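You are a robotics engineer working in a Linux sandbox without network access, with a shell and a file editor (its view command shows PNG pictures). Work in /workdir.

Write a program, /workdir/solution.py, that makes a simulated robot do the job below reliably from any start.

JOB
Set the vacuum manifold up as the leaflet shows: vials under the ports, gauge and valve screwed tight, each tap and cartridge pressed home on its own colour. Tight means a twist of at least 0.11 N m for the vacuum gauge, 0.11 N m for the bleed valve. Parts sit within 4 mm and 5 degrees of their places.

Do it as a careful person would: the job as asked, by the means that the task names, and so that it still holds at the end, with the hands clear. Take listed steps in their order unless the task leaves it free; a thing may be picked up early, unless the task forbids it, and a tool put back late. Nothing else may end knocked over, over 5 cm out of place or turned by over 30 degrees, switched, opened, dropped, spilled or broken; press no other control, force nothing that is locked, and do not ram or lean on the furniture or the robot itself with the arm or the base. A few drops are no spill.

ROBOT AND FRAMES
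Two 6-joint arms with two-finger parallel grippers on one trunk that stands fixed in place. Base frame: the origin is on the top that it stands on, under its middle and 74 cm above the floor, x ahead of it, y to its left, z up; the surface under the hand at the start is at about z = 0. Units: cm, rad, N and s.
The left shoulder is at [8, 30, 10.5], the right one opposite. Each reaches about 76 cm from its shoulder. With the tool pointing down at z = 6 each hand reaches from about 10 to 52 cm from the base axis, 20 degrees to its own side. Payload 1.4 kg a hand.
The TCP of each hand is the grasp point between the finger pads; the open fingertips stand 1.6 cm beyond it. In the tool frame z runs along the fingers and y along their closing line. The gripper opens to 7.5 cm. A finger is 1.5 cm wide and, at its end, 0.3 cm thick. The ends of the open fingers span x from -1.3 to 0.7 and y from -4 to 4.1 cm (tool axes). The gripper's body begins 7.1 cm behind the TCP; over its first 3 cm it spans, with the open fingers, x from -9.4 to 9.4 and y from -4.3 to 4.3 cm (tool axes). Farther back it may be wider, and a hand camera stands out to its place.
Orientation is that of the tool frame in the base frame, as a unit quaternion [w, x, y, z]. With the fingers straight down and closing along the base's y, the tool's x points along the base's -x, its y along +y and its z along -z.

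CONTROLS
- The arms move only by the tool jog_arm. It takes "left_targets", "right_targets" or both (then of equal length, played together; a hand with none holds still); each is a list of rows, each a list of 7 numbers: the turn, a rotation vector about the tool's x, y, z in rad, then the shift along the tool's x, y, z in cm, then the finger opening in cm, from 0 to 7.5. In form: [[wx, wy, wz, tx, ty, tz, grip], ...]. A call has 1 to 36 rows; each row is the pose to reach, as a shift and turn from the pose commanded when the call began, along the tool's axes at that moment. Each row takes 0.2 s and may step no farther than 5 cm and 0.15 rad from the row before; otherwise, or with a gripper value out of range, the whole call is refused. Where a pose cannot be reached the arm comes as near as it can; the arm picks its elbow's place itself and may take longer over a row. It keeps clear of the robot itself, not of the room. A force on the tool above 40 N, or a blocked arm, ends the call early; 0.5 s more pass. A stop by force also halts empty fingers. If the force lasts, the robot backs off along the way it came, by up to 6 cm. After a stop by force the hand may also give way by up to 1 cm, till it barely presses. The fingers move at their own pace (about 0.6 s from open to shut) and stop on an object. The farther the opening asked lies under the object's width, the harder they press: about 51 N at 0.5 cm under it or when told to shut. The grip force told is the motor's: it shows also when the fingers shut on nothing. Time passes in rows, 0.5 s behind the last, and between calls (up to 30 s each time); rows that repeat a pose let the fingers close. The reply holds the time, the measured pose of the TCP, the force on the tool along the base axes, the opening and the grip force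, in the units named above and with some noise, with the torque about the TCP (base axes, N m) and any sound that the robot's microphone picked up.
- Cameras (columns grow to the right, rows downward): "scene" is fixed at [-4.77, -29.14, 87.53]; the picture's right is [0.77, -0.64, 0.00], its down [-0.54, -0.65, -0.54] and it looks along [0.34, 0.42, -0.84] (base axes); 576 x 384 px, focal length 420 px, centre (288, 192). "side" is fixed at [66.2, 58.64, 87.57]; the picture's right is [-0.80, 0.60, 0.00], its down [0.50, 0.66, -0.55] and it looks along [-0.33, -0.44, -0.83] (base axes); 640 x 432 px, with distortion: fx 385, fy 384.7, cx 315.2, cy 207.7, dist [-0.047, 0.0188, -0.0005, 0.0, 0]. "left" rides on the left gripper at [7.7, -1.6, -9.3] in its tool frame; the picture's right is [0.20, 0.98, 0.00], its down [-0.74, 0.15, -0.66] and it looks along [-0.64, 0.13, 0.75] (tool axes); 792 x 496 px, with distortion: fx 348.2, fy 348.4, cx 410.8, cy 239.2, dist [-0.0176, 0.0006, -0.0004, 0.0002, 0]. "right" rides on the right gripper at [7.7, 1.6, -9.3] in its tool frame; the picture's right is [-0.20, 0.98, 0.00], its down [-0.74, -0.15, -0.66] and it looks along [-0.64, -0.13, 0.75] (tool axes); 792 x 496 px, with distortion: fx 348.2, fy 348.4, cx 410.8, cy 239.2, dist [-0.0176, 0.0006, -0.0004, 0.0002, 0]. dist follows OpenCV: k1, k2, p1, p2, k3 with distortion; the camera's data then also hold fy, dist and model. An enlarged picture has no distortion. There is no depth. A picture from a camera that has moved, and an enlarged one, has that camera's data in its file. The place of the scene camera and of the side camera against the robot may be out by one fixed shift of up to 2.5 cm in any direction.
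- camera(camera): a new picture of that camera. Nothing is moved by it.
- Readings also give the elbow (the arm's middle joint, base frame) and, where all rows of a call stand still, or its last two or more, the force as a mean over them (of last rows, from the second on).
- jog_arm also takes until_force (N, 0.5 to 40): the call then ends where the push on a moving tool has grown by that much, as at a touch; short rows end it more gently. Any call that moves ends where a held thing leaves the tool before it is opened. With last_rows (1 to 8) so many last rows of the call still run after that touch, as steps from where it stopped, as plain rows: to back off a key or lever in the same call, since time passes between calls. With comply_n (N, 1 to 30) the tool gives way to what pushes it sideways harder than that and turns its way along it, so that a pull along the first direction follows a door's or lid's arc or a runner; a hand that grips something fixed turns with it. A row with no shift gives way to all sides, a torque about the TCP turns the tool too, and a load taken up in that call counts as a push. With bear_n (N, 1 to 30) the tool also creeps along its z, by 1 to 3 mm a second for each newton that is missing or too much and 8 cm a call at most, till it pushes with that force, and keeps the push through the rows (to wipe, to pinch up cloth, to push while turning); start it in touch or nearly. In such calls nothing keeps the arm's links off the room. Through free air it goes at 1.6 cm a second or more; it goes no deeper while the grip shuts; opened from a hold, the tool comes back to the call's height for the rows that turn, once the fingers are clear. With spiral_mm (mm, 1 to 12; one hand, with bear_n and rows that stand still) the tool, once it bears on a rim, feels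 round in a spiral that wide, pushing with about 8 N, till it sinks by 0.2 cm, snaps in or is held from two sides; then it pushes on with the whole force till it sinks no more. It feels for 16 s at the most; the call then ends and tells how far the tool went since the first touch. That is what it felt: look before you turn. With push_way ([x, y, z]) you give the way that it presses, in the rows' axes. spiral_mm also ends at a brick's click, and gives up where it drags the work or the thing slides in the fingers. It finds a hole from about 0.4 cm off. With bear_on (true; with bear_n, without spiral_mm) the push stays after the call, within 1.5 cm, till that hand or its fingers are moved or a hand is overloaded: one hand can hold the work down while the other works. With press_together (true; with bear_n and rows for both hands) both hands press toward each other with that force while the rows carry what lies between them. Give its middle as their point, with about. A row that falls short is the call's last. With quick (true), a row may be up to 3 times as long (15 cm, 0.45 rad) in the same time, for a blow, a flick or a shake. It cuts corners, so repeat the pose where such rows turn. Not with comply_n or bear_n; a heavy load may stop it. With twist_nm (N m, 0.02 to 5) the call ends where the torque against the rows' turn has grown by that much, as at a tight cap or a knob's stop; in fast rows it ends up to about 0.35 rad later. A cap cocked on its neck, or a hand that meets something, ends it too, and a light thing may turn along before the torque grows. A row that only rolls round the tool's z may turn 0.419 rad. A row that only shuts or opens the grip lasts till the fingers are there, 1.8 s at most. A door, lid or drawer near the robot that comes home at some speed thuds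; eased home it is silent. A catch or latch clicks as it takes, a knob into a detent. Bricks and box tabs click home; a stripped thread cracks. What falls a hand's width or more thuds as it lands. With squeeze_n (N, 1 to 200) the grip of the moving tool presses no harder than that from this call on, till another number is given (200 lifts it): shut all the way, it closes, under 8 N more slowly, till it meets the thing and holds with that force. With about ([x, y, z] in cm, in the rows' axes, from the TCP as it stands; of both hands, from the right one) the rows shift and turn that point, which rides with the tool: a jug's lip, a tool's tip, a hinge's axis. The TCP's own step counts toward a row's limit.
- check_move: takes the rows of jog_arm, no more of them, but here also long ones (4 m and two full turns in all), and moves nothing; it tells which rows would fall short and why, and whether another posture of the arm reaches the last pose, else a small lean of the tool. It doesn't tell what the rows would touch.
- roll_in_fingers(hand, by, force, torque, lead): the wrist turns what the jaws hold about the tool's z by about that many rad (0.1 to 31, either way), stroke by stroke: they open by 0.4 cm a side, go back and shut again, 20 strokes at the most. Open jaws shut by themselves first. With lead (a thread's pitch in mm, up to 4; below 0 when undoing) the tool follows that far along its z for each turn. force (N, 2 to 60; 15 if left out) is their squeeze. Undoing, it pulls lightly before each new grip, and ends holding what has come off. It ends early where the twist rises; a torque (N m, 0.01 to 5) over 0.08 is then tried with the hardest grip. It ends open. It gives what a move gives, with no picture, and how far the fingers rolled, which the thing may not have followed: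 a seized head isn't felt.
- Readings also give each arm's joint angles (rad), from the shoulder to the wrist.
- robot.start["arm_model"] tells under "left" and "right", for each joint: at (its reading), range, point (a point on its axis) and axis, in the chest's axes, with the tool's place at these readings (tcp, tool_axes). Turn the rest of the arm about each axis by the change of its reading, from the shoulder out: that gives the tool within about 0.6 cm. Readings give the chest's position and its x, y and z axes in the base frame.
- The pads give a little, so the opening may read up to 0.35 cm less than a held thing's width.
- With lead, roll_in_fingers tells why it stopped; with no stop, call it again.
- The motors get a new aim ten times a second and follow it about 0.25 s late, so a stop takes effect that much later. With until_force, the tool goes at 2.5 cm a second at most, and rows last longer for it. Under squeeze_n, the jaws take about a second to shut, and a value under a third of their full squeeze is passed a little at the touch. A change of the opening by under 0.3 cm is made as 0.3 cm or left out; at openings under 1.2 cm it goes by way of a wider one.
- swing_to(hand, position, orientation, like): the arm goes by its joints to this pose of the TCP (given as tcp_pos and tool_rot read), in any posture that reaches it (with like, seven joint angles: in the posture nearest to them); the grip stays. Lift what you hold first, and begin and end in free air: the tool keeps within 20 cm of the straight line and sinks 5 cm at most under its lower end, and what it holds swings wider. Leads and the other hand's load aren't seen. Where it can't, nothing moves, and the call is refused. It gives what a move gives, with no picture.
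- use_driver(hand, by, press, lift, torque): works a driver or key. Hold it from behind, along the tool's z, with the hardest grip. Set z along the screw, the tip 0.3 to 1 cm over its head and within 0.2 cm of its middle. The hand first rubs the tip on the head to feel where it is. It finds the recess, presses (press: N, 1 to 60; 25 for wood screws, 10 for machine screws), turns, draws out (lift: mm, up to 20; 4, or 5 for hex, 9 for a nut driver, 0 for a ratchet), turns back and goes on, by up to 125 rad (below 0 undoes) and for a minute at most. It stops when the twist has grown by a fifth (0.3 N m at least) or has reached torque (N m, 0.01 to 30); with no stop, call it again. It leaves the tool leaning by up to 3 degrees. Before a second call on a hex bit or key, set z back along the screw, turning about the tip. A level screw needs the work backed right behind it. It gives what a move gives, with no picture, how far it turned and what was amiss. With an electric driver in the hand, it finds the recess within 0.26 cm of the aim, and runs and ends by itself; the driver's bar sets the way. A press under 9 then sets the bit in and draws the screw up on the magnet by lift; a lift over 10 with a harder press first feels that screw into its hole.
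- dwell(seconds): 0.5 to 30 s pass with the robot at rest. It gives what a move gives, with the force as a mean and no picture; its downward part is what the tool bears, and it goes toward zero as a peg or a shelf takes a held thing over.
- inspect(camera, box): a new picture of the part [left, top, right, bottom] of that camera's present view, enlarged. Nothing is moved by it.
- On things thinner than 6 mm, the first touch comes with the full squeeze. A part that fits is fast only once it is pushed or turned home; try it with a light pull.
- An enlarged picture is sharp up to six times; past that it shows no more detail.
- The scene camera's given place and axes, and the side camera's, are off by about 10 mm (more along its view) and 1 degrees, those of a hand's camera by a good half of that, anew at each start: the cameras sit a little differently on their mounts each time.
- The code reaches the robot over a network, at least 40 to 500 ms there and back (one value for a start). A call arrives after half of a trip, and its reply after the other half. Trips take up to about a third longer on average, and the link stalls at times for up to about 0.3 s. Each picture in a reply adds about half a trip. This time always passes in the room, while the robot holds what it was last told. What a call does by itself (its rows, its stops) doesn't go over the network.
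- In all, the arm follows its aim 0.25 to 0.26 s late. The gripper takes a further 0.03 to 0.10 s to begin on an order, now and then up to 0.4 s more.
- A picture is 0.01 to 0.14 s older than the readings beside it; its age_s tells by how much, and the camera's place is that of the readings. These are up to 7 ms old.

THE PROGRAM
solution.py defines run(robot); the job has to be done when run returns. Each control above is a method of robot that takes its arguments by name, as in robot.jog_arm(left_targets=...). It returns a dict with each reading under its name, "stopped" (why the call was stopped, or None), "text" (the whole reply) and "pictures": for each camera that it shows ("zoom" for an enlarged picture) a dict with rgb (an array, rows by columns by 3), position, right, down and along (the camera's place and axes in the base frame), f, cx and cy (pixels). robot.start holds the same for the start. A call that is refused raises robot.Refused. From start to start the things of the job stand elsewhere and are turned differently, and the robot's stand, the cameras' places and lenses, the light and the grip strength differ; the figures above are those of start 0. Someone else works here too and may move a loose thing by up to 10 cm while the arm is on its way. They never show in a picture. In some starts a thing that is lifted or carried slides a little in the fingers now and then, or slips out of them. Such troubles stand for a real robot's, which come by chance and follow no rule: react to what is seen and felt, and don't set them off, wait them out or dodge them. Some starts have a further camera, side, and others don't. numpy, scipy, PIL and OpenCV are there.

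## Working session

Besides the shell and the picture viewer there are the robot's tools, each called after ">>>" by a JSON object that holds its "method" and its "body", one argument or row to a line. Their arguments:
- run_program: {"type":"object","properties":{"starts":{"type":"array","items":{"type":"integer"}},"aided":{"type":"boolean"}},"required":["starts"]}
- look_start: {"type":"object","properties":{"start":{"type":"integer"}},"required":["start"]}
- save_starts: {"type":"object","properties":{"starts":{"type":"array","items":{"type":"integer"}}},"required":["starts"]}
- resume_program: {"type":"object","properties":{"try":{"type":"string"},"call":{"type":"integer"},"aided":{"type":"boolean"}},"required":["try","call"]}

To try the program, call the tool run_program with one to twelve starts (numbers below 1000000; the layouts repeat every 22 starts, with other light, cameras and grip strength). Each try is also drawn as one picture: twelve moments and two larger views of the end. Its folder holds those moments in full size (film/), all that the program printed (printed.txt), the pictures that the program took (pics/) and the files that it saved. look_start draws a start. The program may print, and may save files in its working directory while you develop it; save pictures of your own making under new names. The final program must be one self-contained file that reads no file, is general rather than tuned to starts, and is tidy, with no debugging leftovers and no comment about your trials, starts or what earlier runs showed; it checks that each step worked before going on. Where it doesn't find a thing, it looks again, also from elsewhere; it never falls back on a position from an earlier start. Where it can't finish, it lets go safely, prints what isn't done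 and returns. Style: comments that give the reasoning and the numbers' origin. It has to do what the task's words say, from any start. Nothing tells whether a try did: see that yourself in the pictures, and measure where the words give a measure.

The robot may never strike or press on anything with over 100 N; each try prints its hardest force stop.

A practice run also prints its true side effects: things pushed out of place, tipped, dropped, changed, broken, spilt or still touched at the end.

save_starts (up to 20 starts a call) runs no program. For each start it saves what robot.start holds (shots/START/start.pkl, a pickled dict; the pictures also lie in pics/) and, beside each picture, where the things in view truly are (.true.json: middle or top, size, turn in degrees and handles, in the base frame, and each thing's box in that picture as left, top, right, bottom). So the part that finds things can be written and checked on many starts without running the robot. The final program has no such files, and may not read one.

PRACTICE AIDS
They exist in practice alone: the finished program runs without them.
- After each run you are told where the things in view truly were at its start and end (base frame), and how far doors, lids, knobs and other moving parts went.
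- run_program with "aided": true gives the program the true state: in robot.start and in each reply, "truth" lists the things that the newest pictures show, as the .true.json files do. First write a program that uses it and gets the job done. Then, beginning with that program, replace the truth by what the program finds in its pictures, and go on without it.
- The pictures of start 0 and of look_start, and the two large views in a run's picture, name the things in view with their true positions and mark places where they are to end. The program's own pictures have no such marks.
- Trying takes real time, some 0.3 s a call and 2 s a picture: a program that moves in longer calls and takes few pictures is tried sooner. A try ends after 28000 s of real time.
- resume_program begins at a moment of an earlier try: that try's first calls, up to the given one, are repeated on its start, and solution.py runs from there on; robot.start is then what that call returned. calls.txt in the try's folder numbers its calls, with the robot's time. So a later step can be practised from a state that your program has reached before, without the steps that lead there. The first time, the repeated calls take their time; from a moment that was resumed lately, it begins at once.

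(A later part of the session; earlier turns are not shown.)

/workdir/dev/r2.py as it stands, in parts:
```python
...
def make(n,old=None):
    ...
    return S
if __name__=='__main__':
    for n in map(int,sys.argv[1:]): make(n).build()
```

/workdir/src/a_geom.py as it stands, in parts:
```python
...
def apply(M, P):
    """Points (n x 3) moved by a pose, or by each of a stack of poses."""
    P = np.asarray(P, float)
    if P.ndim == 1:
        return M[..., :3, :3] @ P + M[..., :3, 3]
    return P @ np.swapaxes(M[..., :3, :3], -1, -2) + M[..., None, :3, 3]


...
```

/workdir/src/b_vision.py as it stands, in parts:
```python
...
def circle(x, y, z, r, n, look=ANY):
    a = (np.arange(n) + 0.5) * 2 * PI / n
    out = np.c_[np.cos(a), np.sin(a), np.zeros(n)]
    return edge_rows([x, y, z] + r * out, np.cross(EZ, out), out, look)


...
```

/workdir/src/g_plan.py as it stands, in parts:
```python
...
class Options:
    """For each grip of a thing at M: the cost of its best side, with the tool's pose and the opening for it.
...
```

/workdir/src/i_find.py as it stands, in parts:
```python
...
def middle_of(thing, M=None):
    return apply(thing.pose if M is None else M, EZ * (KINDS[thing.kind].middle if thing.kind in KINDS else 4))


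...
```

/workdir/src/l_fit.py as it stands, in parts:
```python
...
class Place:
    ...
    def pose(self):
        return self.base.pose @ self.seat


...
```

```bash
cd /workdir/runs; for d in 009_start* 010_start*; do a=$(ls -tr --time-style=+%T -l $d/pics | sed -n 6p | awk '{print $6}'); b=$(ls -t --time-style=+%T -l $d/pics | sed -n 2p | awk '{print $6}'); echo $d $(stat -c %w $d/log.txt | cut -c12-19) $(stat -c %y $d/log.txt | cut -c12-19) $(tail -1 $d/log.txt | cut -c1-40); done; nproc; free -m; grep -h "PLAN\|missing" 010_start4/log.txt | cut -c1-80 | head -40
```

```text
009_start0 10:01:31 10:01:31 [72 t183 c7 p30] right 12 5 [ 0. 0.01
009_start1 10:00:37 10:00:37 [68 t169 c9 p30] right 12 5 [-0. 0.01
009_start10 10:00:07 10:00:07 [71 t175 c7 p30] right 12 5 [ 0. 0.01
009_start2 10:01:45 10:01:45 [68 t196 c7 p30] right 14 5 [-0. 0.01
009_start3 09:59:13 09:59:13 [61 t144 c6 p28] right 12 5 [-0. 0.01
009_start4 10:00:21 10:00:21 [69 t166 c7 p30] right 14 5 [ 0. 0.01
009_start5 10:00:30 10:00:30 [66 t166 c6 p30] right 16 5 [ 0. 0.01
009_start6 10:00:21 10:00:21 [70 t190 c10 p30] right 13 5 [ 0. 0.0
009_start7 10:01:01 10:01:01 [70 t190 c9 p30] right 12 5 [ 0. 0.01
009_start8 10:00:26 10:00:26 [69 t194 c7 p30] right 12 5 [ 0.01 0.01
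009_start9 10:00:49 10:00:49 [65 t150 c6 p30] right 14 5 [ 0. 0.01
010_start10 10:47:00 11:25:05 [632 t919 c73 p181] TROUBLE the cover do
010_start12 10:48:18 11:49:40 [793 t1674 c90 p244] TROUBLE the left ar
010_start4 10:47:29 11:35:05 [707 t1143 c75 p205] TROUBLE the right a
010_start9 10:47:38 10:55:28
2
               total        used        free      shared  buff/cache   available
Mem:            3984         340        3566          13         303        3643
Swap:              0           0           0
[92 t266 c53 p39] missing ['unseen']
[92 t266 c53 p39] PLAN rack 3.5
[151 t345 c55 p55] PLAN vial 1 3.6
[169 t379 c56 p58] PLAN vial 1 1.8
[221 t438 c58 p73] PLAN vial 2 1.7
[274 t504 c60 p88] PLAN vial 3 1.6
[359 t596 c62 p111] PLAN vial 4 1.6
[411 t662 c64 p126] PLAN vial 5 1.8
[449 t715 c65 p137] PLAN cover 4.0
[502 t775 c68 p151] PLAN gauge 1.8
[557 t965 c70 p167] PLAN valve 1.7
[607 t1031 c72 p181] PLAN red tap 2.6
```

```bash
cd /workdir/src; cat i_find.py
```

```text
from h_eyes import *  #dev


# ======================================================================================
# Finding things in many calibrated pictures at once. What is really at a point in space
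# shows there from every side, and what only lies behind it does not.
# ======================================================================================

PAINTS = [*COLOURS, "brass", "dark", "glass"]
# For each kind of part: the paint that gives it away (None: its colour) and the stretch of its axis that has it.
PAINTED = {"tap": (None, 0.78, 3.58), "cartridge": (None, 3.79, 7.4), "valve": ("brass", 0.6, 3.17),
           "gauge": ("dark", 1.5, 3.3), "vial": ("glass", 0, 7.5)}


@functools.lru_cache(maxsize=48)
def paints(picture):
    """At half size, from 0 to 255: how surely each pixel shows each of the paints (in two sets of four)."""
    image = cv2.resize(picture.image, None, fx=0.5, fy=0.5, interpolation=cv2.INTER_AREA)
    light, green = image[..., 0], image[..., 3]
    grey = np.clip(3 - 10 * norm(image[..., 1:3], axis=2) / (light + 12), 0, 1)
    plain = cv2.erode(grey, np.ones((3, 3), np.uint8)) * (light > 30)
    # A vial is thin: the median round it is the tint of what lies behind.
    glass = (green - cv2.medianBlur(np.clip(green + 40, 0, 255).astype(np.uint8), 31) + 37) / 9 * plain
    dark = (0.45 - light / np.percentile(light, 70)) / 0.15 * grey
    layers = [colour_share(image, colour) for colour in (*COLOURS.values(), BRASS)] + [dark, glass]
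    return [(np.clip(np.stack(layers[k:k + 4], -1), 0, 1) * 255).astype(np.uint8) for k in (0, 4)]


class View:
    """A picture, and how far its camera sees in each direction past the things that are known."""

    def __init__(self, picture, screens):
        self.picture, self.eye = picture, picture.pose[:3, 3]
        u, v = np.meshgrid(*(np.arange(1.5, n, 4) for n in picture.size))
        free = 150 * free_sight(screens, self.eye + 150 * picture.rays(np.stack([u, v], -1)), self.eye)
        self.depth = cv2.erode(free.reshape(u.shape).astype(np.float32), np.ones((3, 3), np.uint8))

    def look(self, P):
        """The pixels of points (rows x columns x 3), and weights: 0 where hidden, less from afar."""
        uv, far = self.picture.project(P), norm(P - self.eye, axis=-1)
        shown = self.picture.inside(uv) & (sample(self.depth, uv / 4 - 0.375) > far - 0.8)
        ahead = (P - self.eye) @ self.picture.pose[:3, 2] > 4
        return uv, (shown * ahead * np.minimum(self.picture.f / 11 / far, 1) ** 2).astype(np.float32)


def lattice(low, high, step):
    return np.stack(np.meshgrid(*(np.arange(a, b + 1e-6, step) for a, b in zip(low, high)), indexing="ij"), -1)


def fused(views, P, measure):
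    """The mean over the views of measure(picture, pixels) at each point. A point that few of them show counts less."""
    total, weights, rows = 0, 0.5, P.reshape(len(P), -1, 3)
    for view in views:
        uv, weight = view.look(rows)
        total, weights = total + measure(view.picture, uv) * weight[..., None], weights + weight[..., None]
    return (total / weights).reshape(P.shape[:-1] + (-1,))


def paint_at(picture, uv):
    return np.concatenate([sample(four, uv / 2 - 0.25) for four in paints(picture)], -1) / np.float32(255)


def best_views(views, point, count):
    """Those that show a point best, from sides as different as may be."""
    worth = np.array([view.look(point + lattice([-1, -1, 0], [1, 1, 0], 1)[:, :, 0])[1].mean() for view in views])
    sides, chosen = unit([view.eye - point for view in views]), []
    while len(chosen) < count and worth.max() > 0.03:
        k = worth.argmax()
        chosen.append(views[k])
        worth = worth * np.clip(angle_between(sides, sides[k]) / 0.5, 0.4, 1) * (np.arange(len(views)) != k)
    return chosen


def peaks(field, least, apart):
    """Indices of a field's local maxima over least, the highest first."""
    found = np.argwhere((field == ndimage.maximum_filter(field, 2 * apart + 1)) & (field > least))
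    return found[np.argsort(-field[tuple(found.T)])]


# -------------------------------------------------------------------------- big things

def edge_directions(picture, uv):
    """An edge's direction as the cosine and sine of twice its angle, so that both its signs add up."""
    grey = np.log(picture.at(uv)[..., 0] + 10)
    twice = (cv2.Sobel(grey, -1, 0, 1) + 1j * cv2.Sobel(grey, -1, 1, 0)) ** 2
    twice /= np.abs(twice) + 0.1 ** 2
    return np.stack([twice.real, twice.imag], -1)


def matches(field, corner, step, points, weights, count, yaws=np.radians(np.arange(0, 360, 3))):
    """The level poses at which a pattern of points lies best on a map. weights(yaw): theirs, for each of its layers."""
    size, merit = int(norm(points, axis=1).max() / step) + 3, []
    for yaw in yaws:
        kernel = np.zeros((2 * size + 1, 2 * size + 1, field.shape[2]), np.float32)
        np.add.at(kernel, tuple(np.round(points @ rot(yaw * EZ)[:2, :2].T / step + size).astype(int).T), weights(yaw))
        merit.append(sum(cv2.filter2D(field[..., k], -1, kernel[..., k], borderType=cv2.BORDER_CONSTANT)
                         for k in range(field.shape[2])))
    return [flat(*corner[:2] + step * k[1:], yaws[k[0]]) for k in peaks(np.array(merit), 0, 4)[:count]]


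def level_guesses(views, low, high, edges, step, **options):
    """Where a thing may stand that has these edges, which all lie at one height."""
    P = lattice([*low[:2], edges[0, 2]], [*high[:2], edges[0, 2]], step)[:, :, 0]
    angles = np.arctan2(edges[:, 7], edges[:, 6])
    field = cv2.GaussianBlur(fused(views, P, edge_directions).astype(np.float32), (0, 0), 0.6)
    return matches(field, P[0, 0], step, edges[:, :2],
                   lambda yaw: np.c_[np.cos(2 * (angles + yaw)), np.sin(2 * (angles + yaw))], 3, **options)


def plate_guesses(thing, views, low, high, foot):
    """The rack or the cover, by the edges of its top plate. foot: the height that it stands at."""
    edges = thing.shape.edges
    edges = moved_edges(shift(0, 0, foot), edges[edges[:, 2] == (RACK_TOP if thing.kind == "rack" else COVER_TOP)])
    return [shift(0, 0, foot) @ M for M in level_guesses(views, low, high, edges, 0.35)]


def tank_guesses(views, low, high):
    """Its walls are greener than the air round them."""
    P = lattice([*low[:2], 2.5], [*high[:2], 8], 0.5)[:, :, ::3]
    field = fused(views, P, lambda picture, uv: np.clip(picture.at(uv)[..., 3:], -10, 25)).mean(2).astype(np.float32)
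    rings = [rectangle(*(span(half + out) for half in TANK_HALF), 0, 44, 22)[:, :2] for out in (-0.4, 1.2)]
    signs = np.repeat([[1], [-1]], len(rings[0]), 0)
    found = matches(field, P[0, 0, 0], 0.5, np.vstack(rings), lambda yaw: signs, 2, np.radians(np.arange(0, 180, 3)))
    return [M @ turn(EZ, yaw) for M in found for yaw in (0, PI)]


def fit_big(thing, guesses, views, world):
    """The best fit of a thing that stands level, from several guesses."""
    results, screens = [], lambda picture: world.screens(picture, [thing])
    for M in guesses:
        pictures = [v.picture for v in best_views(views, M[:3, 3] + 4 * EZ, 10)]
        result = fit(thing.shape, M, pictures, spread([0.05, 0.05, 3], [1, 1, 0.02]),
                     narrowing(2 if thing.kind == "leaflet" else 1, 0.15), screens)
        if thing.kind == "tank":
            result.score = (result.score + fit(tank_shape(False), result.pose, pictures, spread(0.01, 0.01), [0.15], screens).score) / 2
        result.score -= 20 / max(result.seen, 20)
        results.append(result)
    return max(results, key=lambda r: r.score, default=Fit(None, None, 0, 0))


# ------------------------------------------------------------------------------- parts

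class Kind:
    """paint: what gives it away (None: its colour), from low to high along its axis.
    rests: for each way to rest on the bench, the slope of its axis and the height of the paint's middle."""

    def __init__(self, paint, low, high, *rests):
        self.paint, self.low, self.high, self.rests = paint, low, high, np.array(rests)
        self.middle = (low + high) / 2


KINDS = {"tap": Kind(None, 0.78, 3.58, (0, 0.59)), "cartridge": Kind(None, 3.79, 7.4, (0.04, 0.98)),
         "valve": Kind("brass", 0.6, 3.17, (0, 1.3), (-PI / 2, 1.285), (PI / 2, 1.885)),
         "gauge": Kind("dark", 1.5, 3.3, (0, 2.085), (PI / 2, 2.4), (-PI / 2, 0.9)),
         "vial": Kind("glass", 0, 7.5, (PI / 2, 3.75), (0, 0.8))}


def middle_of(thing, M=None):
    return apply(thing.pose if M is None else M, EZ * (KINDS[thing.kind].middle if thing.kind in KINDS else 4))


def probes(thing):
    """Points in a part's paint and points just outside, round the paint's middle, with their weights."""
    kind = KINDS[thing.kind]
    solids = [s for s in thing.shape.solids if s.is_round and kind.low < s.centre[2] < kind.high]
    P = lattice([-3, -3, kind.low - 1], [3, 3, kind.high + 1], 0.25).reshape(-1, 3)
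    gap = np.min([s.gap(P) for s in solids], 0)
    P = [RANDOM.choice(P[keep], n) for keep, n in ((gap < -0.15, 30), ((gap > 0.4) & (gap < 0.7), 60))]
    return np.vstack(P) - EZ * kind.middle, np.r_[np.full(30, 1 / 30), np.full(60, -1 / 60)]


def best_lay(thing, cloud, corner, seed, rest=None):
    """The pose of a part's middle that lays its paint best over a cloud of that paint (cells of 0.3 cm), and how well.
    Random tries are drawn ever closer round the best ones."""
    points, weights = probes(thing)
    kind, n = KINDS[thing.kind], 900 if rest is None else 300
    free = np.array([1, 1, rest is None, 1, rest is None])       # x, y, z, heading, slope
    tries = np.c_[seed + RANDOM.normal(0, 0.2 * (kind.high - kind.low), (n, 3)), RANDOM.uniform(-PI, PI, (n, 2)) * [1, 0.5]]
    if rest is not None:
        tries[:, [4, 2]] = rest
    for size in (0.3, 0.15, 0.08, 0):
        M = shift(tries[:, :3]) @ turn(EZ, tries[:, 3]) @ turn(EY, PI / 2 - tries[:, 4])
        merit = ndimage.map_coordinates(cloud, ((apply(M, points) - corner) / 0.3).T, order=1).T @ weights
        best = tries[np.argsort(-merit)[:15]]
        tries = np.r_[best, RANDOM.choice(best, n // 2) + size * free * RANDOM.normal(size=(n // 2, 5))]
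    return M[merit.argmax()], merit.max()


def fit_part(thing, M, pictures, screens, prior, reaches):
    """As fit, but the prior is on the part's middle, along the base axes."""
    A = adjoint(inv(M) @ shift(middle_of(thing, M)))
    return fit(thing.shape, M, pictures, A @ prior @ A.T, reaches, screens)


def fit_lever(thing, M, pictures, screens, reach):
    """Seek a tap's lever all round."""
    return max((fit(thing.shape, M @ turn(EZ, k * PI / 4), pictures, spread([1, 1, 20], 0.03), (2 * reach, reach), screens)
                for k in range(8)), key=lambda r: r.score)


def fit_seed(thing, views, seed, world):
    """The best fit of a part near a point, or None. It most likely rests on the bench, but it may lean on something."""
    kind, near = KINDS[thing.kind], best_views(views, seed, 10)
    if len(near) < 2:
        return None
    reach = min(kind.high - kind.low + 1.5, 6)
    cells = lattice(np.maximum(seed - reach, [-99, -99, 0.1]), seed + reach, 0.3)
    cloud = fused(near, cells, paint_at)[..., PAINTS.index(thing.colour or kind.paint)]
    pictures, few = [v.picture for v in near[:6]], cells[::3, ::3, ::3].reshape(-1, 3)
    screens = {p: [s for s in world.screens(p) if hidden([s], few, p.pose[:3, 3], -0.5).any()] for p in pictures}.get
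    best = None
    for rest in [*kind.rests, None]:
        if best is not None and best.score > 0.75:
            break
        M, merit = best_lay(thing, cloud, cells[0, 0, 0], seed, rest)
        if merit < 0.12 and thing.kind != "gauge":
            continue
        guesses = [M, M @ turn(EX, PI)]
        if rest is not None:
            # The knob and the dial are about as high as wide, so their clouds tell little about their axes.
            ways = 1 if abs(rest[0]) > 1 else 8 if thing.kind in BOSSES else 2
            if thing.kind == "gauge" and ways == 1:
                M[:2, 3] = seed[:2]
            guesses = shift(M[:3, 3]) @ turn(EZ, np.arange(ways) * 2 * PI / ways) @ pose(M[:3, :3])
        prior = spread(12, 0.4) if rest is None else spread([2, 2, 15], [0.4, 0.4, 0.15])
        result = max((fit_part(thing, G @ shift(0, 0, -kind.middle), pictures, screens, prior, narrowing(0.6, 0.14))
                      for G in guesses), key=lambda r: r.score)
        if thing.kind == "tap" and result.score > 0.3:
            result = fit_lever(thing, result.pose, pictures, screens, 0.14)
        result.score -= 0.08 * (rest is None) + 10 / max(result.seen, 10)
        if best is None or result.score > best.score:
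            best = result
    return best


SURE = 0.56      # a true fit finds 50 to 80 % of the edges, and one of a wrong part seldom over 45 %


def find_parts(world, views, parts, low, high):
    """Give a pose to each of these parts that the views show within a box. Returns the places that need a closer look."""
    P = lattice(low, high, 0.7)
    clouds = fused(views, P, paint_at)
    known = [t for t in world.things.values() if t.holder is None and t.kind != "unseen"]

    def is_free(point, room):
        # The leaflet and the cover have the parts' colours printed on them.
        return all(s.gap(point) > (max(room, 1.2) if t.kind in ("leaflet", "cover") and 2 < point[2] < 11 else room)
                   for t in known for s in t.solids) and all(s.gap(point) > room for s in world.fixed)

    candidates, hints = [], {}
    for kind, paint in sorted({(t.kind, t.colour or KINDS[t.kind].paint) for t in parts}):
        alike = [t for t in parts if t.kind == kind and t.colour in (None, paint)]
        blur = {"vial": [0.6, 0.6, 2], "gauge": 1.5}.get(kind, 0.6)
        field = ndimage.gaussian_filter(clouds[..., PAINTS.index(paint)], blur)
        seeds = [P[tuple(k)] for k in peaks(field, 0.14, 2 + (kind == "vial"))]
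        if kind == "gauge":     # from above, little of it is dark: its dial's rim shows it better
            dials = level_guesses(views, low, high, circle(0, 0, 3.3, 1.87, 40), 0.25, yaws=[0])
            seeds = [M[:3, 3] + 2.4 * EZ for M in dials] + seeds
        seeds = [seed for seed in seeds if is_free(seed, 0.8 if kind == "gauge" else 0)
                 or kind == "vial" and is_free(seed * [1, 1, 0] + 5 * EZ, 0.5)]
        good, hints[alike[0]] = [], seeds[:1 + len(alike)]
        for seed in seeds[:(6 if kind == "gauge" else 3) + 2 * len(alike)]:
            if len(good) < len(alike) and all(norm((seed - done)[:2]) > 1.5 for done in good):
                result = fit_seed(alike[0], views, seed, world)
                if result is not None and is_free(middle_of(alike[0], result.pose), 0.3):
                    candidates.append((result, alike))
                    middle = middle_of(alike[0], result.pose)
                    good += [middle] * bool(result.score > 0.62 and all(norm(middle - done) > 1 for done in good))
    for result, alike in sorted(candidates, key=lambda c: -c[0].score):
        free = [t for t in alike if t.pose is None]
        if free and result.score > 0.38 and is_free(middle_of(free[0], result.pose), 0.3):
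            free[0].pose, free[0].score = result.pose, result.score
            known.append(free[0])
    return ([middle_of(t) for t in parts if t.pose is not None and t.score < SURE] +
            [seed for t, seeds in hints.items() for seed in seeds if is_free(seed, 0.5)
             and any(u.pose is None and (u.kind, u.colour) == (t.kind, t.colour) for u in parts)])
```

```bash
cd /workdir/runs; sed -n '/PLAN red tap/,$p' 010_start4/log.txt | cut -c1-230 | head -60; ls 010_start4 | head -50 | tr '\n' ' '; grep -i "click\|sound" 010_start4/calls.txt 010_start4/printed.txt | head
```

```text
[607 t1031 c72 p181] PLAN red tap 2.6
[610 t1042 c72 p182] take red tap right slant 65 open 2.9 score 0.89 106 moved [-0.17  0.1   0.04] at [ 55.82 -19.55   0.61]
[617 t1051 c73 p182]    off [-0.03  0.25 -0.07] opening 0.98 want 1.12
[619 t1052 c73 p183]    in hand 0.8 93 [ 0.3   1.6  -0.9   0.23 -0.01  0.03] opening 0.98
[621 t1061 c73 p183]    watcher left stays worth 0.0 far 30 across 0.47 up 0.77
[628 t1066 c73 p185]    measure [(0.64, 83), (0.68, 41), (0.0, 0), (0.0, 0)] grip [-0.7  -1.1   0.1   0.03  0.01  0.15] base [-0.1  -0.2  -0.   -0.09  0.23 -0.28] cam [0. 0. 0. 0. 0. 0.] 
        offset [-0.02  0.23  1.15] tilt [ 1.3 -0.2] yaw -115.5 doubt [0.23 0.08 0.05]
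[634 t1071 c73 p187]    measure [(0.62, 84), (0.63, 41), (0.0, 0), (0.0, 0)] grip [-0.   -0.    0.1  -0.    0.01 -0.01] base [-0.   -0.1   0.1  -0.08 -0.02 -0.  ] cam [0. 0. 0. 0. 0. 0.] 
        offset [ 0.11 -0.07  1.01] tilt [0.5 1. ] yaw -115.1 doubt [0.2  0.08 0.05]
[638 t1075 c73 p187]    lined up [ 0.02 -0.07  0.16]
[639 t1077 c73 p187]    entered [-0.09 -0.15  0.51] aim -0.15 force [-0.9 -3.8  4.3]
[641 t1077 c73 p189]    measure [(0.63, 75), (0.51, 45), (0.0, 0), (0.0, 0)] grip [-0.1  -0.6  -0.1   0.02  0.01  0.01] base [ 0.    0.3   0.   -0.11 -0.08  0.01] cam [0. 0. 0. 0. 0. 0.] 
        offset [ 0.17 -0.08  0.45] tilt [0.3 2.1] yaw -115.8 doubt [0.24 0.11 0.05]
[642 t1079 c73 p189]    push 10 [ 0.02 -0.06  0.06] [ 0.6  3.  12.8] right joints allow a turn about the tool's z of: [1.745, -1.047]
[643 t1081 c73 p189] STOPPED jog_arm stopped in row 5 (right hand): the arm was blocked; the commanded pose is now the measured one
[643 t1081 c73 p189] TROUBLE the right arm stopped: stopped in row 5 (right hand): the arm was blocked; the commanded pose is now the measured one
[645 t1084 c73 p189]    watcher left stays worth 0.0 far 31 across 0.42 up 0.77
[652 t1089 c74 p191]    measure [(0.5, 88), (0.38, 110), (0.0, 0), (0.0, 0)] grip [ 1.1  -0.2   0.2   0.02  0.09 -0.01] base [ 0.   -0.1  -0.3   0.42  0.47 -1.48] cam [0. 0. 0. 0. 0. 0.] 
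        offset [ 0.02 -1.02  3.56] tilt [-1.1  3. ] yaw -121.1 doubt [0.23 0.07 0.05]
[659 t1095 c74 p193]    measure [(0.48, 89), (0.15, 137), (0.0, 0), (0.0, 0)] grip [-0.4   0.   -0.1  -0.02 -0.03 -0.  ] base [0. 0. 0. 0. 0. 0.] cam [0. 0. 0. 0. 0. 0.] 
        offset [-0.08 -0.9   3.26] tilt [1.4 5. ] yaw -122.6 doubt [0.24 0.18 0.11]
[666 t1101 c74 p195]    measure [(0.49, 89), (0.24, 104), (0.0, 0), (0.0, 0)] grip [-0.2  -0.4  -0.    0.03 -0.03 -0.  ] base [0. 0. 0. 0. 0. 0.] cam [0. 0. 0. 0. 0. 0.] 
        offset [ 0.09 -0.87  3.24] tilt [1.2 4.8] yaw -122.2 doubt [0.24 0.18 0.11]
[673 t1107 c74 p197]    measure [(0.48, 87), (0.21, 136), (0.0, 0), (0.0, 0)] grip [-0.   -0.4   0.1   0.02 -0.   -0.02] base [0. 0. 0. 0. 0. 0.] cam [0. 0. 0. 0. 0. 0.] 
        offset [ 0.06 -0.76  3.19] tilt [0.9 4.5] yaw -121.9 doubt [0.24 0.18 0.11]
[677 t1111 c74 p197]    lined up [-0.11 -0.82 -1.78]
[678 t1115 c74 p197]    entered [-0.11 -0.86  3.09] aim -0.15 force [-1.7  4.9 14.2]
[680 t1115 c74 p199]    measure [(0.48, 88), (0.16, 139), (0.0, 0), (0.0, 0)] grip [-0.7  -0.3  -0.    0.   -0.04  0.01] base [0. 0. 0. 0. 0. 0.] cam [0. 0. 0. 0. 0. 0.] 
        offset [-0.   -0.84  3.06] tilt [1.9 5.4] yaw -122.0 doubt [0.31 0.25 0.16]
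[681 t1118 c74 p199] STOPPED jog_arm stopped in row 5 (right hand): the arm was blocked; the commanded pose is now the measured one
[681 t1118 c74 p199] TROUBLE the right arm stopped: stopped in row 5 (right hand): the arm was blocked; the commanded pose is now the measured one
[683 t1122 c75 p199]    watcher left stays worth 0.0 far 32 across 0.62 up 0.79
[690 t1128 c75 p201]    measure [(0.06, 87), (0.4, 94), (0.0, 0), (0.0, 0)] grip [0. 0. 0. 0. 0. 0.] base [ 0.1  -0.3  -0.1  -0.11  0.88 -0.36] cam [0. 0. 0. 0. 0. 0.] 
        offset [-0.34 -1.2   3.44] tilt [1.7 3. ] yaw -77.9 doubt [0.28 0.31 0.23]
[697 t1133 c75 p203]    measure [(0.31, 87), (0.23, 31), (0.0, 0), (0.0, 0)] grip [ 0.    0.2   0.1  -0.01 -0.   -0.01] base [0. 0. 0. 0. 0. 0.] cam [0. 0. 0. 0. 0. 0.] 
        offset [ 0.03 -0.71  3.4 ] tilt [1.  4.7] yaw -77.1 doubt [0.21 0.22 0.12]
[704 t1139 c75 p205]    measure [(0.06, 88), (0.1, 110), (0.0, 0), (0.0, 0)] grip [0. 0. 0. 0. 0. 0.] base [0. 0. 0. 0. 0. 0.] cam [0. 0. 0. 0. 0. 0.] 
        offset [-0.18 -0.85  3.26] tilt [1.5 4.9] yaw -76.3 doubt [0.22 0.27 0.18]
[707 t1143 c75 p205] STOPPED jog_arm stopped in row 2 (right hand): the arm was blocked; the commanded pose is now the measured one
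[707 t1143 c75 p205] TROUBLE the right arm stopped: stopped in row 2 (right hand): the arm was blocked; the commanded pose is now the measured one
calls.txt film film.png log.txt pics printed.txt s101.pkl s151.pkl s164.pkl s169.pkl s179.pkl s221.pkl s234.pkl s274.pkl s284.pkl s359.pkl s369.pkl s411.pkl s422.pkl s449.pkl s461.pkl s502.pkl s511.pkl s557.pkl s569.pkl s607.pkl s619.pkl s644.pkl s682.pkl s92.pkl solution.py survey.pkl trace.pkl 
```

```bash
cd /workdir/runs; sed -n '6,58p' 012_start4/log.txt | grep -v "measure" | cut -c1-220; cat 012_start4/printed.txt | head -20
```

```text
[514 t806 c2 p2]    watcher right  worth 1.25 far 30 across 0.95 up 0.27
        offset [-0.18  0.17  2.26] tilt [-0.3 -0.7] yaw -118.3 doubt [0.04 0.04 0.03]
[519 t811 c2 p4]    peck 0 start [ 0.03 -0.03 -0.04] left [-0.14  0.09  0.52] force [4.7 0.3 7.2]
        offset [-0.01  0.08  0.57] tilt [ 0.3 -0. ] yaw -119.2 doubt [0.04 0.04 0.03]
[522 t815 c2 p6]    turned 1.7000000000000002 [0.18 0.09 0.52] [-3.3 -0.5  0.8] left joints allow a turn about the tool's z of: [0.524, -3.8
        offset [-0.    0.01  0.57] tilt [ 0.5 -0.1] yaw 150.7 doubt [0.05 0.03 0.02]
        offset [-0.01  0.02  0.57] tilt [ 0.5 -0.1] yaw 150.2 doubt [0.04 0.03 0.02]
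[529 t819 c3 p10] SET gauge True
[529 t819 c3 p10]    stroke left 3.12 0.0 0.22000000000000003
[533 t840 c3 p10]    watcher right  worth 0.3 far 38 across 0.66 up 0.36
        offset [0.01 0.   0.56] tilt [0.2 0.1] yaw 150.0 doubt [0.05 0.04 0.04]
[541 t853 c3 p12]    stroke 0 squeeze 10 miss [ 0.   -0.01 -0.  ] open 4.03 10.1 [(0.07, 14, -2, 'left '), (0.14, 13, 4, 'left '), (0.08, 20, 4, 'left ')]
        offset [-0.02  0.    0.49] tilt [0.7 0.2] yaw 150.2 doubt [0.05 0.04 0.04]
[552 t874 c3 p14]    stroke 1 squeeze 10 miss [ 0.08 -0.02 -0.04] open 4.09 10.1 [(0.1, 15, 0, 'left '), (0.1, 9, 4, 'left '), (0.11, 25, 5, 'left ')]
        offset [-0.03  0.    0.44] tilt [ 1.3 -0.1] yaw 150.3 doubt [0.05 0.04 0.04]
[563 t895 c4 p16]    stroke 2 squeeze 10 miss [0.01 0.03 0.07] open 4.09 11.6 [(0.07, 10, 1, 'left '), (0.07, 14, 5, 'left '), (0.1, 16, 4, 'left ')]
        offset [-0.01  0.02  0.34] tilt [ 0.4 -0.2] yaw 150.3 doubt [0.05 0.04 0.03]
[572 t915 c4 p18]    stroke 3 squeeze 10 miss [ 0.03  0.05 -0.04] open 4.09 9.7 [(0.1, 10, 0, 'left '), (0.09, 10, 5, 'left '), (0.06, 21, 1, 'left ')]
        offset [-0.03  0.02  0.26] tilt [ 0.4 -0.1] yaw 150.3 doubt [0.05 0.04 0.03]
[581 t934 c4 p20]    stroke 4 squeeze 10 miss [-0.03  0.01  0.04] open 4.09 10.6 [(0.13, 9, 0, 'left '), (0.11, 15, 4, 'left '), (0.09, 17, 4, 'left ')]
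        offset [-0.03  0.04  0.18] tilt [ 0.3 -0.2] yaw 149.8 doubt [0.05 0.04 0.03]
[590 t952 c4 p22]    stroke 5 squeeze 10 miss [0.   0.02 0.04] open 4.06 9.1 [(0.09, 10, -1, 'left '), (0.3, 32, 3, 'left '), (0.25, 31, 1, 'left ')]
        offset [-0.01  0.    0.15] tilt [0.4 0.1] yaw 150.1 doubt [0.05 0.04 0.03]
[602 t974 c5 p24]    stroke 6 squeeze 10 miss [ 0.07 -0.09  0.03] open 4.09 7.7 [(0.23, 31, -2, 'left '), (0.18, 21, 4, 'left '), (0.15, 13, 2, 'left ')]
        offset [ 0.   -0.01  0.15] tilt [0.1 0.3] yaw 150.4 doubt [0.05 0.04 0.03]
[613 t995 c5 p26]    stroke 7 squeeze 10 miss [0.03 0.05 0.01] open 4.06 11.4 [(0.25, 36, 0, 'left '), (0.28, 29, 2, 'left '), (0.29, 37, 1, 'left ')]
        offset [-0.   -0.    0.16] tilt [ 0.2 -0. ] yaw 150.5 doubt [0.05 0.04 0.03]
[622 t1014 c5 p28]    stroke 8 squeeze 10 miss [ 0.03  0.07 -0.01] open 4.09 7.7 [(0.11, 25, 0, 'left '), (0.2, 23, 4, 'left '), (0.25, 27, 1, 'left ')]
        offset [ 0.01 -0.01  0.17] tilt [ 0.  -0.1] yaw 150.4 doubt [0.05 0.04 0.03]
[631 t1033 c5 p30]    stroke 9 squeeze 10 miss [-0.07 -0.09  0.1 ] open 4.09 7.5 [(0.24, 29, 0, 'left '), (0.18, 22, 3, 'left '), (0.2, 30, 2, 'left ')]
        offset [ 0.01 -0.02  0.16] tilt [-0.  0.] yaw 150.4 doubt [0.05 0.04 0.03]
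[640 t1052 c5 p32]    stroke 10 squeeze 10 miss [-0.02  0.05 -0.12] open 4.06 10.4 [(0.23, 34, -1, 'left '), (0.23, 27, 3, 'left '), (0.22, 34, 3, 'left ')]
        offset [0.   0.01 0.17] tilt [ 0.  -0.4] yaw 150.4 doubt [0.05 0.04 0.03]
[652 t1074 c6 p34]    stroke 11 squeeze 10 miss [-0.03 -0.01 -0.12] open 4.06 11.4 [(0.25, 36, 1, 'left '), (0.27, 31, 3, 'left '), (0.28, 29, 1, 'left ')]
        offset [ 0.03 -0.01  0.17] tilt [-0.1 -0.1] yaw 150.9 doubt [0.05 0.04 0.03]
[657 t1078 c6 p36] PLAN valve 1.7
```

```bash
cd /workdir/dev; ls /tmp/found*.pkl; (for n in 1 2 4 7 8 10; do echo == $n; timeout 200 python r2.py $n 2>&1 | grep -i "TROUBLE\|inf\|stage\|Error" | cut -c1-150 | uniq | head -12; done)
```

```text
/tmp/found0.pkl
/tmp/found1.pkl
/tmp/found10.pkl
/tmp/found2.pkl
/tmp/found3.pkl
/tmp/found4.pkl
/tmp/found5.pkl
/tmp/found6.pkl
/tmp/found7.pkl
/tmp/found8.pkl
/tmp/found9.pkl
== 1
[339 t520 c6 p85] PLAN valve inf
[339 t520 c6 p85] TROUBLE no grip on the valve
[339 t520 c6 p85] PLAN valve inf
[339 t520 c6 p85] TROUBLE no grip on the valve
[339 t520 c6 p85] PLAN valve inf
[339 t520 c6 p85] TROUBLE no grip on the valve
[412 t637 c9 p111] stage green tap 6 cost 3.4 [ 31.5  -25.15   0.59]
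[444 t693 c10 p122] stage blue tap 5 cost 4.0 [19.   49.85  0.59]
[563 t906 c13 p165] stage blue cartridge 6 cost 3.6 [36.5  42.35  0.98]
== 2
[332 t516 c6 p89] stage valve 5 cost 2.8 [39.    9.13  1.3 ]
[539 t889 c8 p144] stage red tap 5 cost 3.8 [ 31.5  -58.37   0.59]
[574 t950 c9 p155] stage yellow tap 7 cost 3.9 [ 14.   -48.37   0.59]
[603 t1006 c10 p164] PLAN green tap inf
[603 t1006 c10 p164] TROUBLE no grip on the green tap
[603 t1006 c10 p164] PLAN green tap inf
[603 t1006 c10 p164] TROUBLE no grip on the green tap
[603 t1006 c11 p164] PLAN green tap inf
[603 t1006 c11 p164] TROUBLE no grip on the green tap
== 4
[608 t968 c8 p153] stage purple tap 6 cost 3.3 [19.    0.62  0.59]
[638 t1012 c9 p164] stage blue tap 6 cost 4.0 [ 21.5  -19.38   0.59]
[742 t1189 c12 p205] PLAN red cartridge inf
[742 t1189 c12 p205] TROUBLE no grip on the red cartridge
[742 t1189 c12 p205] PLAN red cartridge inf
[742 t1189 c12 p205] TROUBLE no grip on the red cartridge
[742 t1189 c12 p205] PLAN red cartridge inf
[742 t1189 c12 p205] TROUBLE no grip on the red cartridge
== 7
[288 t472 c5 p85] stage valve 6 cost 3.2 [31.5  32.17  1.3 ]
[512 t858 c7 p148] stage red tap 6 cost 3.7 [ 21.5  -17.83   0.59]
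[538 t902 c8 p157] PLAN blue tap inf
[538 t902 c8 p157] TROUBLE no grip on the blue tap
[538 t902 c8 p157] PLAN blue tap inf
[538 t902 c8 p157] TROUBLE no grip on the blue tap
[538 t902 c8 p157] PLAN blue tap inf
[538 t902 c8 p157] TROUBLE no grip on the blue tap
[578 t967 c9 p173] PLAN yellow cartridge inf
[578 t967 c9 p173] TROUBLE no grip on the yellow cartridge
[578 t967 c9 p173] PLAN yellow cartridge inf
[578 t967 c9 p173] TROUBLE no grip on the yellow cartridge
== 8
[351 t529 c5 p91] PLAN valve inf
[351 t529 c5 p91] TROUBLE no grip on the valve
[351 t529 c5 p91] PLAN valve inf
[351 t529 c5 p91] TROUBLE no grip on the valve
[351 t529 c5 p91] PLAN valve inf
[351 t529 c5 p91] TROUBLE no grip on the valve
[402 t613 c7 p109] stage green tap 7 cost 3.9 [34.   42.89  0.59]
[436 t675 c8 p120] stage yellow tap 6 cost 4.7 [24.   60.39  0.59]
[472 t736 c9 p131] stage blue tap 6 cost 4.0 [ 54.   -22.11   0.59]
[517 t808 c10 p148] TROUBLE not found
== 10
[9 t10 c1 p2] stage rack 57 cost 4.8 [49.   59.66  4.  ]
[575 t921 c8 p160] stage green tap 5 cost 4.1 [ 24.   -17.84   0.59]
[599 t957 c9 p169] PLAN blue tap inf
[599 t957 c9 p169] TROUBLE no grip on the blue tap
[599 t957 c9 p169] PLAN blue tap inf
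[599 t957 c9 p169] TROUBLE no grip on the blue tap
[599 t957 c9 p169] PLAN blue tap inf
[599 t957 c9 p169] TROUBLE no grip on the blue tap
[651 t1029 c10 p189] stage red cartridge 5 cost 3.3 [24.   32.16  0.98]
[685 t1082 c11 p200] stage purple cartridge 8 cost 5.2 [19.   42.16  0.98]
```

```bash
cd /workdir/dev; cat > x2.py <<'E'
from r2 import *
def top(S,centre,half=14,px=380,mark=None):
    im=np.full((px,px,3),235,np.uint8); k=px/2/half
    uv=lambda P:np.c_[px/2-(P[:,1]-centre[1])*k,px/2-(P[:,0]-centre[0])*k].astype(np.int32)
    items=[(s,(120,120,120)) for s in S.world.fixed]
    col=dict(red=(0,0,220),yellow=(0,200,220),green=(0,160,0),blue=(220,60,0),purple=(160,0,140))
    for t in S.world.things.values():
        if t.kind in('walls','unseen'): continue
        items+=[(s,col.get(t.colour,dict(valve=(40,130,180),gauge=(30,30,30),vial=(180,200,120),holders=(170,150,140)).get(t.kind,(200,200,200)))) for s in t.solids]
    for s,c in sorted(items,key=lambda i:i[0].centre[2]+i[0].extent[2]):
        a,b,h=s.half
        if s.is_round: P=np.vstack([circle(0,0,z,a,16)[:,:3] for z in(-h,h)])
        else: P=np.array(list(itertools.product((-a,a),(-b,b),(-h,h))))
        H=cv2.convexHull(uv(apply(s.M,P))); cv2.fillConvexPoly(im,H,c); cv2.polylines(im,[H],True,(0,0,0))
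    if mark: cv2.putText(im,mark,(4,14),0,.5,(0,0,255))
    return im
if __name__=='__main__':
    ims=[]
    for n,name in[(1,'valve'),(8,'valve'),(2,'green tap'),(7,'blue tap'),(7,'yellow cartridge'),(10,'blue tap'),(4,'red cartridge'),(0,'red tap')]:
        S=make(n); t=S.world.things[name]; c=middle_of(t); ims.append(top(S,c,10,mark=f'{n} {name} {c.round(1)}'))
        print(n,name,c,'axis',t.pose[:3,2],'holders',(inv(S.holders.pose)@np.r_[c,1])[:3],[np.isfinite(Options(S.world,a,t,t.pose,True,4,but=S.parts+[S.rack,S.cover]).cost).sum() for a in S.arms.values()])
    cv2.imwrite('../v/a.png',np.vstack([np.hstack(ims[:4]),np.hstack(ims[4:])]))
E
rm -f ../v/*.png; python x2.py
```

```text
1 valve [44.62 29.94  1.21] axis [-0.75 -0.67 -0.  ] holders [ 6.62 35.93  1.21] [np.int64(0), np.int64(0)]
8 valve [22.54 31.14  1.11] axis [ 0.9  -0.43  0.01] holders [-17.8   38.69   1.11] [np.int64(0), np.int64(0)]
2 green tap [36.86 -9.35  0.51] axis [ 1.    0.04 -0.02] holders [-2.29 27.52  0.51] [np.int64(0), np.int64(4)]
7 blue tap [48.26 11.43  0.53] axis [ 0.06 -1.   -0.  ] holders [ 9.59 27.58  0.53] [np.int64(0), np.int64(0)]
7 yellow cartridge [ 33.38 -23.24   0.89] axis [-0.07  1.    0.03] holders [-5.95 -6.8   0.89] [np.int64(0), np.int64(0)]
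10 blue tap [34.42 -0.22  0.52] axis [-0.68  0.74 -0.  ] holders [-5.38  6.25  0.52] [np.int64(0), np.int64(0)]
4 red cartridge [36.66  1.86  0.89] axis [-0.05  1.    0.03] holders [-3.38  9.65  0.89] [np.int64(0), np.int64(0)]
0 red tap [ 32.17 -20.69   0.56] axis [-0.24 -0.97 -0.01] holders [ -7.82 -13.33   0.56] [np.int64(0), np.int64(54)]
```

View /workdir/v/a.png

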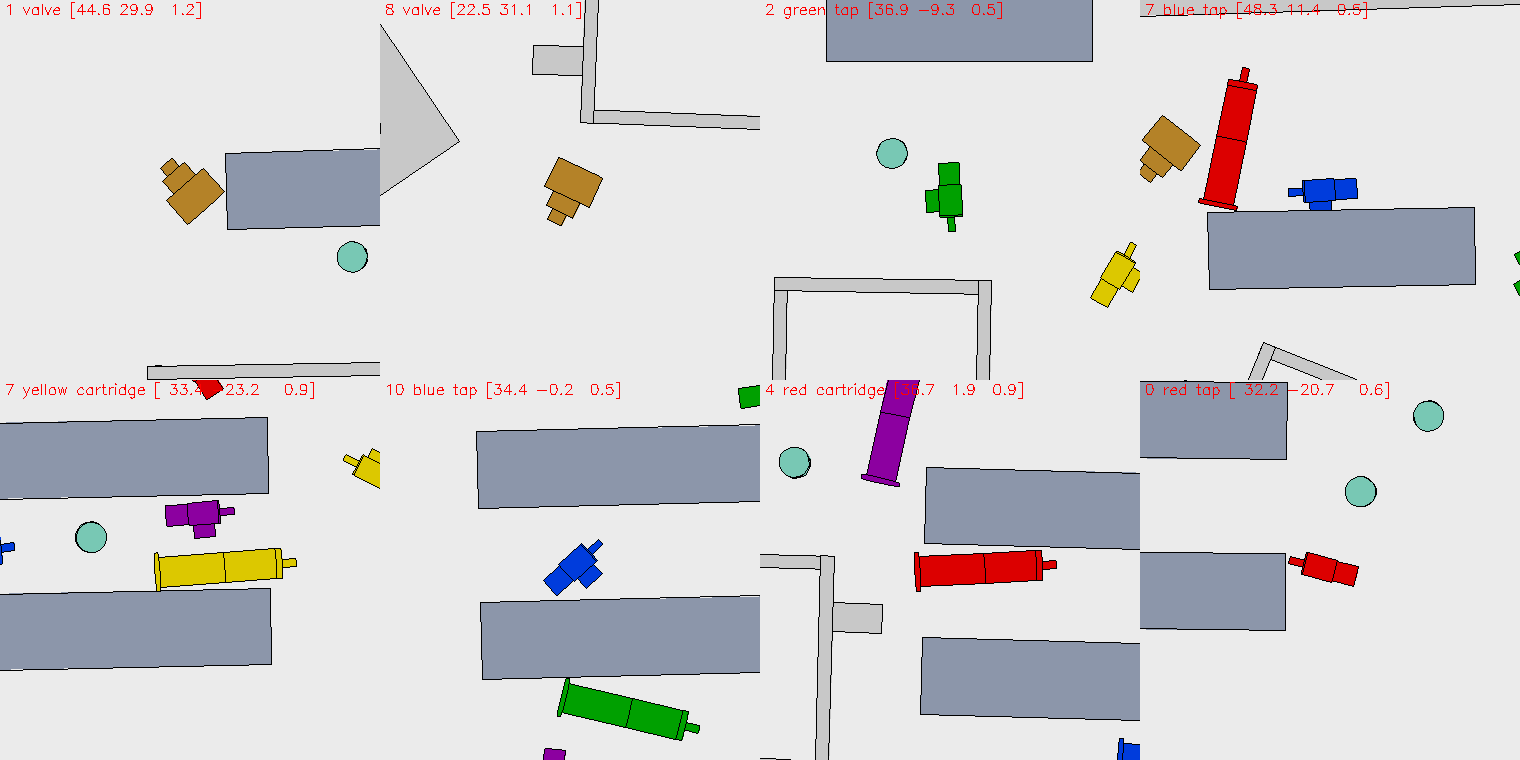

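```bash
cd /workdir/runs; grep -n "PLAN\|take\|TROUBLE\|parts\|SET\|stage\|in hand\|STOP" 010_start12/log.txt | cut -c1-190 | head -70; cat 010_start9/printed.txt | tail -5; cat ../dev/tv.py
```

```text
7:[76 t233 c39 p33] parts [('vial 5', 0.45), ('gauge', 0.55), ('valve', 0.42), ('blue tap', 0.47), ('green cartridge', 0.46), ('blue cartridge', 0.49), ('purple cartridge', 0.44)] 7
8:[93 t300 c51 p41] parts [('vial 5', 0.55), ('blue cartridge', 0.56)] 2
10:[93 t300 c52 p41] PLAN rack 2.4
11:[96 t323 c52 p42] take rack left slant 20 open 2.9 score 0.65 152 moved [-0.07 -0.06  0.03] at [37.87 57.45  4.  ]
13:[103 t334 c52 p43]    in hand 0.63 126 [ 0.1   0.   -0.2   0.07 -0.02  0.13] opening 1.18
26:[131 t378 c53 p51] SET rack [{'name': 'manifold tube rack', 'centre': [24.5, 18.1, 5.1], 'yaw': 90.0, 'tilt': 0, 'foot_top_z': [0.7, 9.5]}]
27:[131 t378 c53 p51] PLAN vial 2 1.7
28:[135 t389 c53 p52] take vial 2 left slant 30 open 3.4 score 0.76 148 moved [-0.05  0.18  0.01] at [33.07 24.27  3.82]
30:[144 t403 c53 p53]    in hand 0.77 120 [-0.3   0.6   0.1  -0.18  0.02 -0.23] opening 1.51
32:[147 t414 c54 p54]    in hand 0.77 122 [ 0.2  -0.2  -0.1   0.04  0.01 -0.06] opening 1.51
42:[166 t438 c54 p60] SET vial 2 [{'name': 'collection vial', 'centre': [47.9, 5.3, 3.8], 'yaw': 52.0, 'tilt': 0, 'foot_top_z': [0.0, 7.5]}, {'name': 'collection vial', 'centre': [26.9, 14.4
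43:[166 t438 c54 p60] PLAN vial 3 2.9
44:[168 t446 c55 p61] take vial 3 right slant 42 open 3.4 score 0.85 160 moved [-0.01  0.16  0.06] at [ 48.6  -20.96   3.84]
46:[175 t457 c55 p62]    in hand 0.89 130 [-0.6  -0.1   0.7  -0.   -0.02 -0.05] opening 1.51
48:[179 t471 c55 p63]    in hand 0.86 125 [ 0.   -0.2  -0.    0.01 -0.   -0.01] opening 1.51
64:[219 t516 c56 p75] SET vial 3 [{'name': 'collection vial', 'centre': [47.9, 5.3, 3.8], 'yaw': 52.0, 'tilt': 0, 'foot_top_z': [0.0, 7.5]}, {'name': 'collection vial', 'centre': [26.9, 14.4
65:[219 t516 c56 p75] PLAN vial 4 1.5
66:[222 t530 c56 p76] take vial 4 left slant 30 open 3.4 score 0.55 163 moved [-0.09  0.05 -0.02] at [33.63 -6.77  3.83]
68:[231 t544 c57 p77]    in hand 0.72 138 [-0.5  -1.5   0.3   0.03 -0.02  0.02] opening 1.46
70:[234 t557 c57 p78]    in hand 0.78 123 [-0.1  -1.9   0.1   0.17  0.   -0.01] opening 1.46
82:[259 t587 c58 p86] SET vial 4 [{'name': 'collection vial', 'centre': [47.9, 5.3, 3.8], 'yaw': 52.0, 'tilt': 0, 'foot_top_z': [0.0, 7.5]}, {'name': 'collection vial', 'centre': [26.9, 14.5
83:[259 t587 c58 p86] PLAN vial 5 3.0
84:[261 t592 c58 p87] take vial 5 right slant 56 open 3.4 score 0.54 125 moved [0.17 0.2  0.04] at [ 9.91 16.05  3.68]
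85:[261 t592 c58 p87] TROUBLE no grip on the vial 5
86:[261 t592 c58 p87] PLAN vial 1 9.8
87:[265 t603 c59 p88] take vial 1 left slant 120 open 3.4 score 0.22 139 moved [ 1.51 -2.5   0.38] at [ 8.53 17.96  3.94]
88:[265 t603 c59 p88] TROUBLE the vial 1 is not where it was seen
89:[273 t623 c60 p91] parts [('vial 1', None)] 0
90:[273 t623 c61 p91] parts [('vial 1', None)] 0
91:[281 t641 c63 p95] parts [('vial 1', None)] 0
92:[281 t641 c63 p95] TROUBLE the vial 1 was not found
93:[281 t641 c63 p95] PLAN cover 3.1
94:[283 t649 c63 p96] take cover left slant 0 open 2.1 score 0.73 252 moved [ 0.01  0.   -0.01] at [16.74 49.4   4.  ]
96:[290 t660 c63 p97]    in hand 0.67 197 [-0.7   0.4   0.    0.07 -0.02  0.03] opening 1.18
109:[317 t699 c64 p105] SET cover [{'name': 'manifold cover', 'centre': [24.4, 18.0, 11.1], 'yaw': 89.0, 'tilt': 0, 'foot_top_z': [8.0, 14.2]}]
110:[317 t699 c64 p105] PLAN gauge 1.5
111:[319 t705 c64 p106] take gauge left slant 30 open 6.0 score 1.0 93 moved [-0.03  0.07  0.01] at [34.99 35.16  2.4 ]
113:[328 t718 c64 p107]    in hand 0.87 90 [ 0.1   0.4  -0.1  -0.12  0.02 -0.04] opening 4.03
127:[351 t760 c65 p115] SET gauge []
132:[364 t817 c66 p117] STOPPED roll_in_fingers the arm has no room for the strokes
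136:[367 t868 c66 p119] STOPPED roll_in_fingers the arm has no room for the strokes
140:[370 t924 c66 p121] STOPPED roll_in_fingers the arm has no room for the strokes
144:[373 t951 c66 p123] STOPPED roll_in_fingers the arm has no room for the strokes
148:[377 t955 c67 p125] PLAN valve 8.3
149:[380 t970 c67 p125] STOPPED jog_arm stopped in row 32 (left hand): the held thing left the tool; the commanded pose is now the measured one
150:[380 t970 c67 p125] TROUBLE the left arm stopped: stopped in row 32 (left hand): the held thing left the tool; the commanded pose is now the measured one
151:[381 t970 c67 p125] PLAN valve 10.3
152:[383 t974 c67 p126] take valve left slant 135 open 3.6 score 0.09 82 moved [-0.05  0.04 -0.01] at [55.49 45.13  1.15]
153:[383 t974 c67 p126] TROUBLE the valve is not where it was seen
154:[390 t993 c68 p129] parts [('valve', 0.49)] 1
155:[395 t1009 c69 p131] parts [('valve', 0.51)] 1
156:[395 t1009 c69 p131] PLAN valve 10.2
157:[397 t1017 c69 p132] take valve left slant 135 open 4.4 score 0.12 82 moved [0.01 0.05 0.  ] at [55.41 45.14  1.13]
158:[397 t1017 c69 p132] TROUBLE the valve is not where it was seen
159:[397 t1017 c70 p132] PLAN red tap 2.7
160:[400 t1026 c70 p133] take red tap right slant 48 open 2.9 score 0.77 93 moved [-0.08  0.04  0.02] at [ 24.73 -11.73   0.56]
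162:[407 t1037 c70 p134]    in hand 0.8 10 [-0.   -0.3  -0.1  -0.11 -0.   -0.07] opening 0.98
183:[451 t1091 c71 p148] SET red tap [{'name': 'red manifold tap', 'centre': [25.2, 7.7, 0.5], 'yaw': -153.0, 'tilt': 90, 'foot_top_z': [-0.4, 1.4]}]
184:[451 t1091 c72 p148] PLAN blue tap 5.8
185:[454 t1105 c72 p149] take blue tap left slant 77 open 1.6 score 0.97 109 moved [-0.11  0.   -0.02] at [36.44  6.18  0.61]
187:[461 t1116 c72 p149] TROUBLE the blue tap is not in the jaws as it should be
188:[471 t1145 c73 p152] parts [] 0
189:[471 t1145 c73 p152] PLAN blue tap 7.9
190:[473 t1149 c74 p153] take blue tap left slant 77 open 1.6 score 0.99 103 moved [-0.05 -0.08 -0.02] at [36.41  6.18  0.67]
192:[482 t1161 c74 p154]    in hand 0.98 83 [ 0.3  -0.7  -0.7   0.05  0.01  0.05] opening 0.92
209:[515 t1206 c75 p164] SET blue tap [{'name': 'blue manifold tap', 'centre': [11.8, 31.8, 0.5], 'yaw': 92.0, 'tilt': 90, 'foot_top_z': [-0.4, 1.4]}]
210:[515 t1206 c75 p164] PLAN green tap 9.5
211:[518 t1220 c76 p165] take green tap right slant 105 open 2.9 score 0.77 103 moved [0.1  0.11 0.04] at [12.35  3.83  0.4 ]
213:[527 t1233 c76 p166]    in hand 0.52 84 [-0.2   2.9  -0.2   0.31 -0.13 -0.11] opening 0.95
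214:[527 t1233 c76 p166] stage green tap 7 cost 4.4 [ 26.5  -25.19   0.59]
# tv.py RUN first last [cols] : sheet of the traced fits of calls first..last
from sv import *
import c_shapes as C
def shape(name):
    w=name.split(); 
    if w[0] in COLOURS: return getattr(C,w[1]+'_shape')(COLOURS[w[0]])
    return getattr(C,w[0]+'_shape')()
def traces(run):
    with open(f'/workdir/runs/{run}/trace.pkl','rb') as f:
        while True:
            try: yield pickle.load(f)
            except EOFError: return
def pic(d): p=Picture.__new__(Picture); p.__dict__.update(d); return p
if __name__=='__main__':
    run=sys.argv[1]; want=[]
    for a in sys.argv[2].split(','): want+=range(int(a.split('-')[0]),int(a.split('-')[-1])+1)
    cols=int(sys.argv[3]) if len(sys.argv)>3 else 2; k=1.5/cols if cols>1 else 1; G={}
    for call,tag,d,items in traces(run):
        if call in want: G.setdefault(call,[pic(d),[],[]]); G[call][1]+=items; G[call][2].append(tag)
    ims=[]
    for call,(p,items,tags) in G.items():
        im=cv2.resize(p.rgb[...,::-1],None,fx=k,fy=k,interpolation=cv2.INTER_AREA)
        for name,M in items if len(sys.argv)<5 else ():
            o=Outline(p,shape(name),M)
            if len(o.uv):
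                off,ok=o.match(max(2,.1*o.scale))
                for u,g,f in zip(o.uv,ok,off): cv2.circle(im,tuple((u*k*16).round().astype(int).tolist()),14,(0,255,0) if g and abs(f)<max(1,.05*o.scale) else (255,0,255),-1,cv2.LINE_AA,4)
        ims.append(label(cv2.resize(im,(int(792*k),int(496*k))),f'{call} {p.side} '+'; '.join(tags)))
    os.system('rm -f /workdir/v/a.png'); sheet(ims,cols)
```

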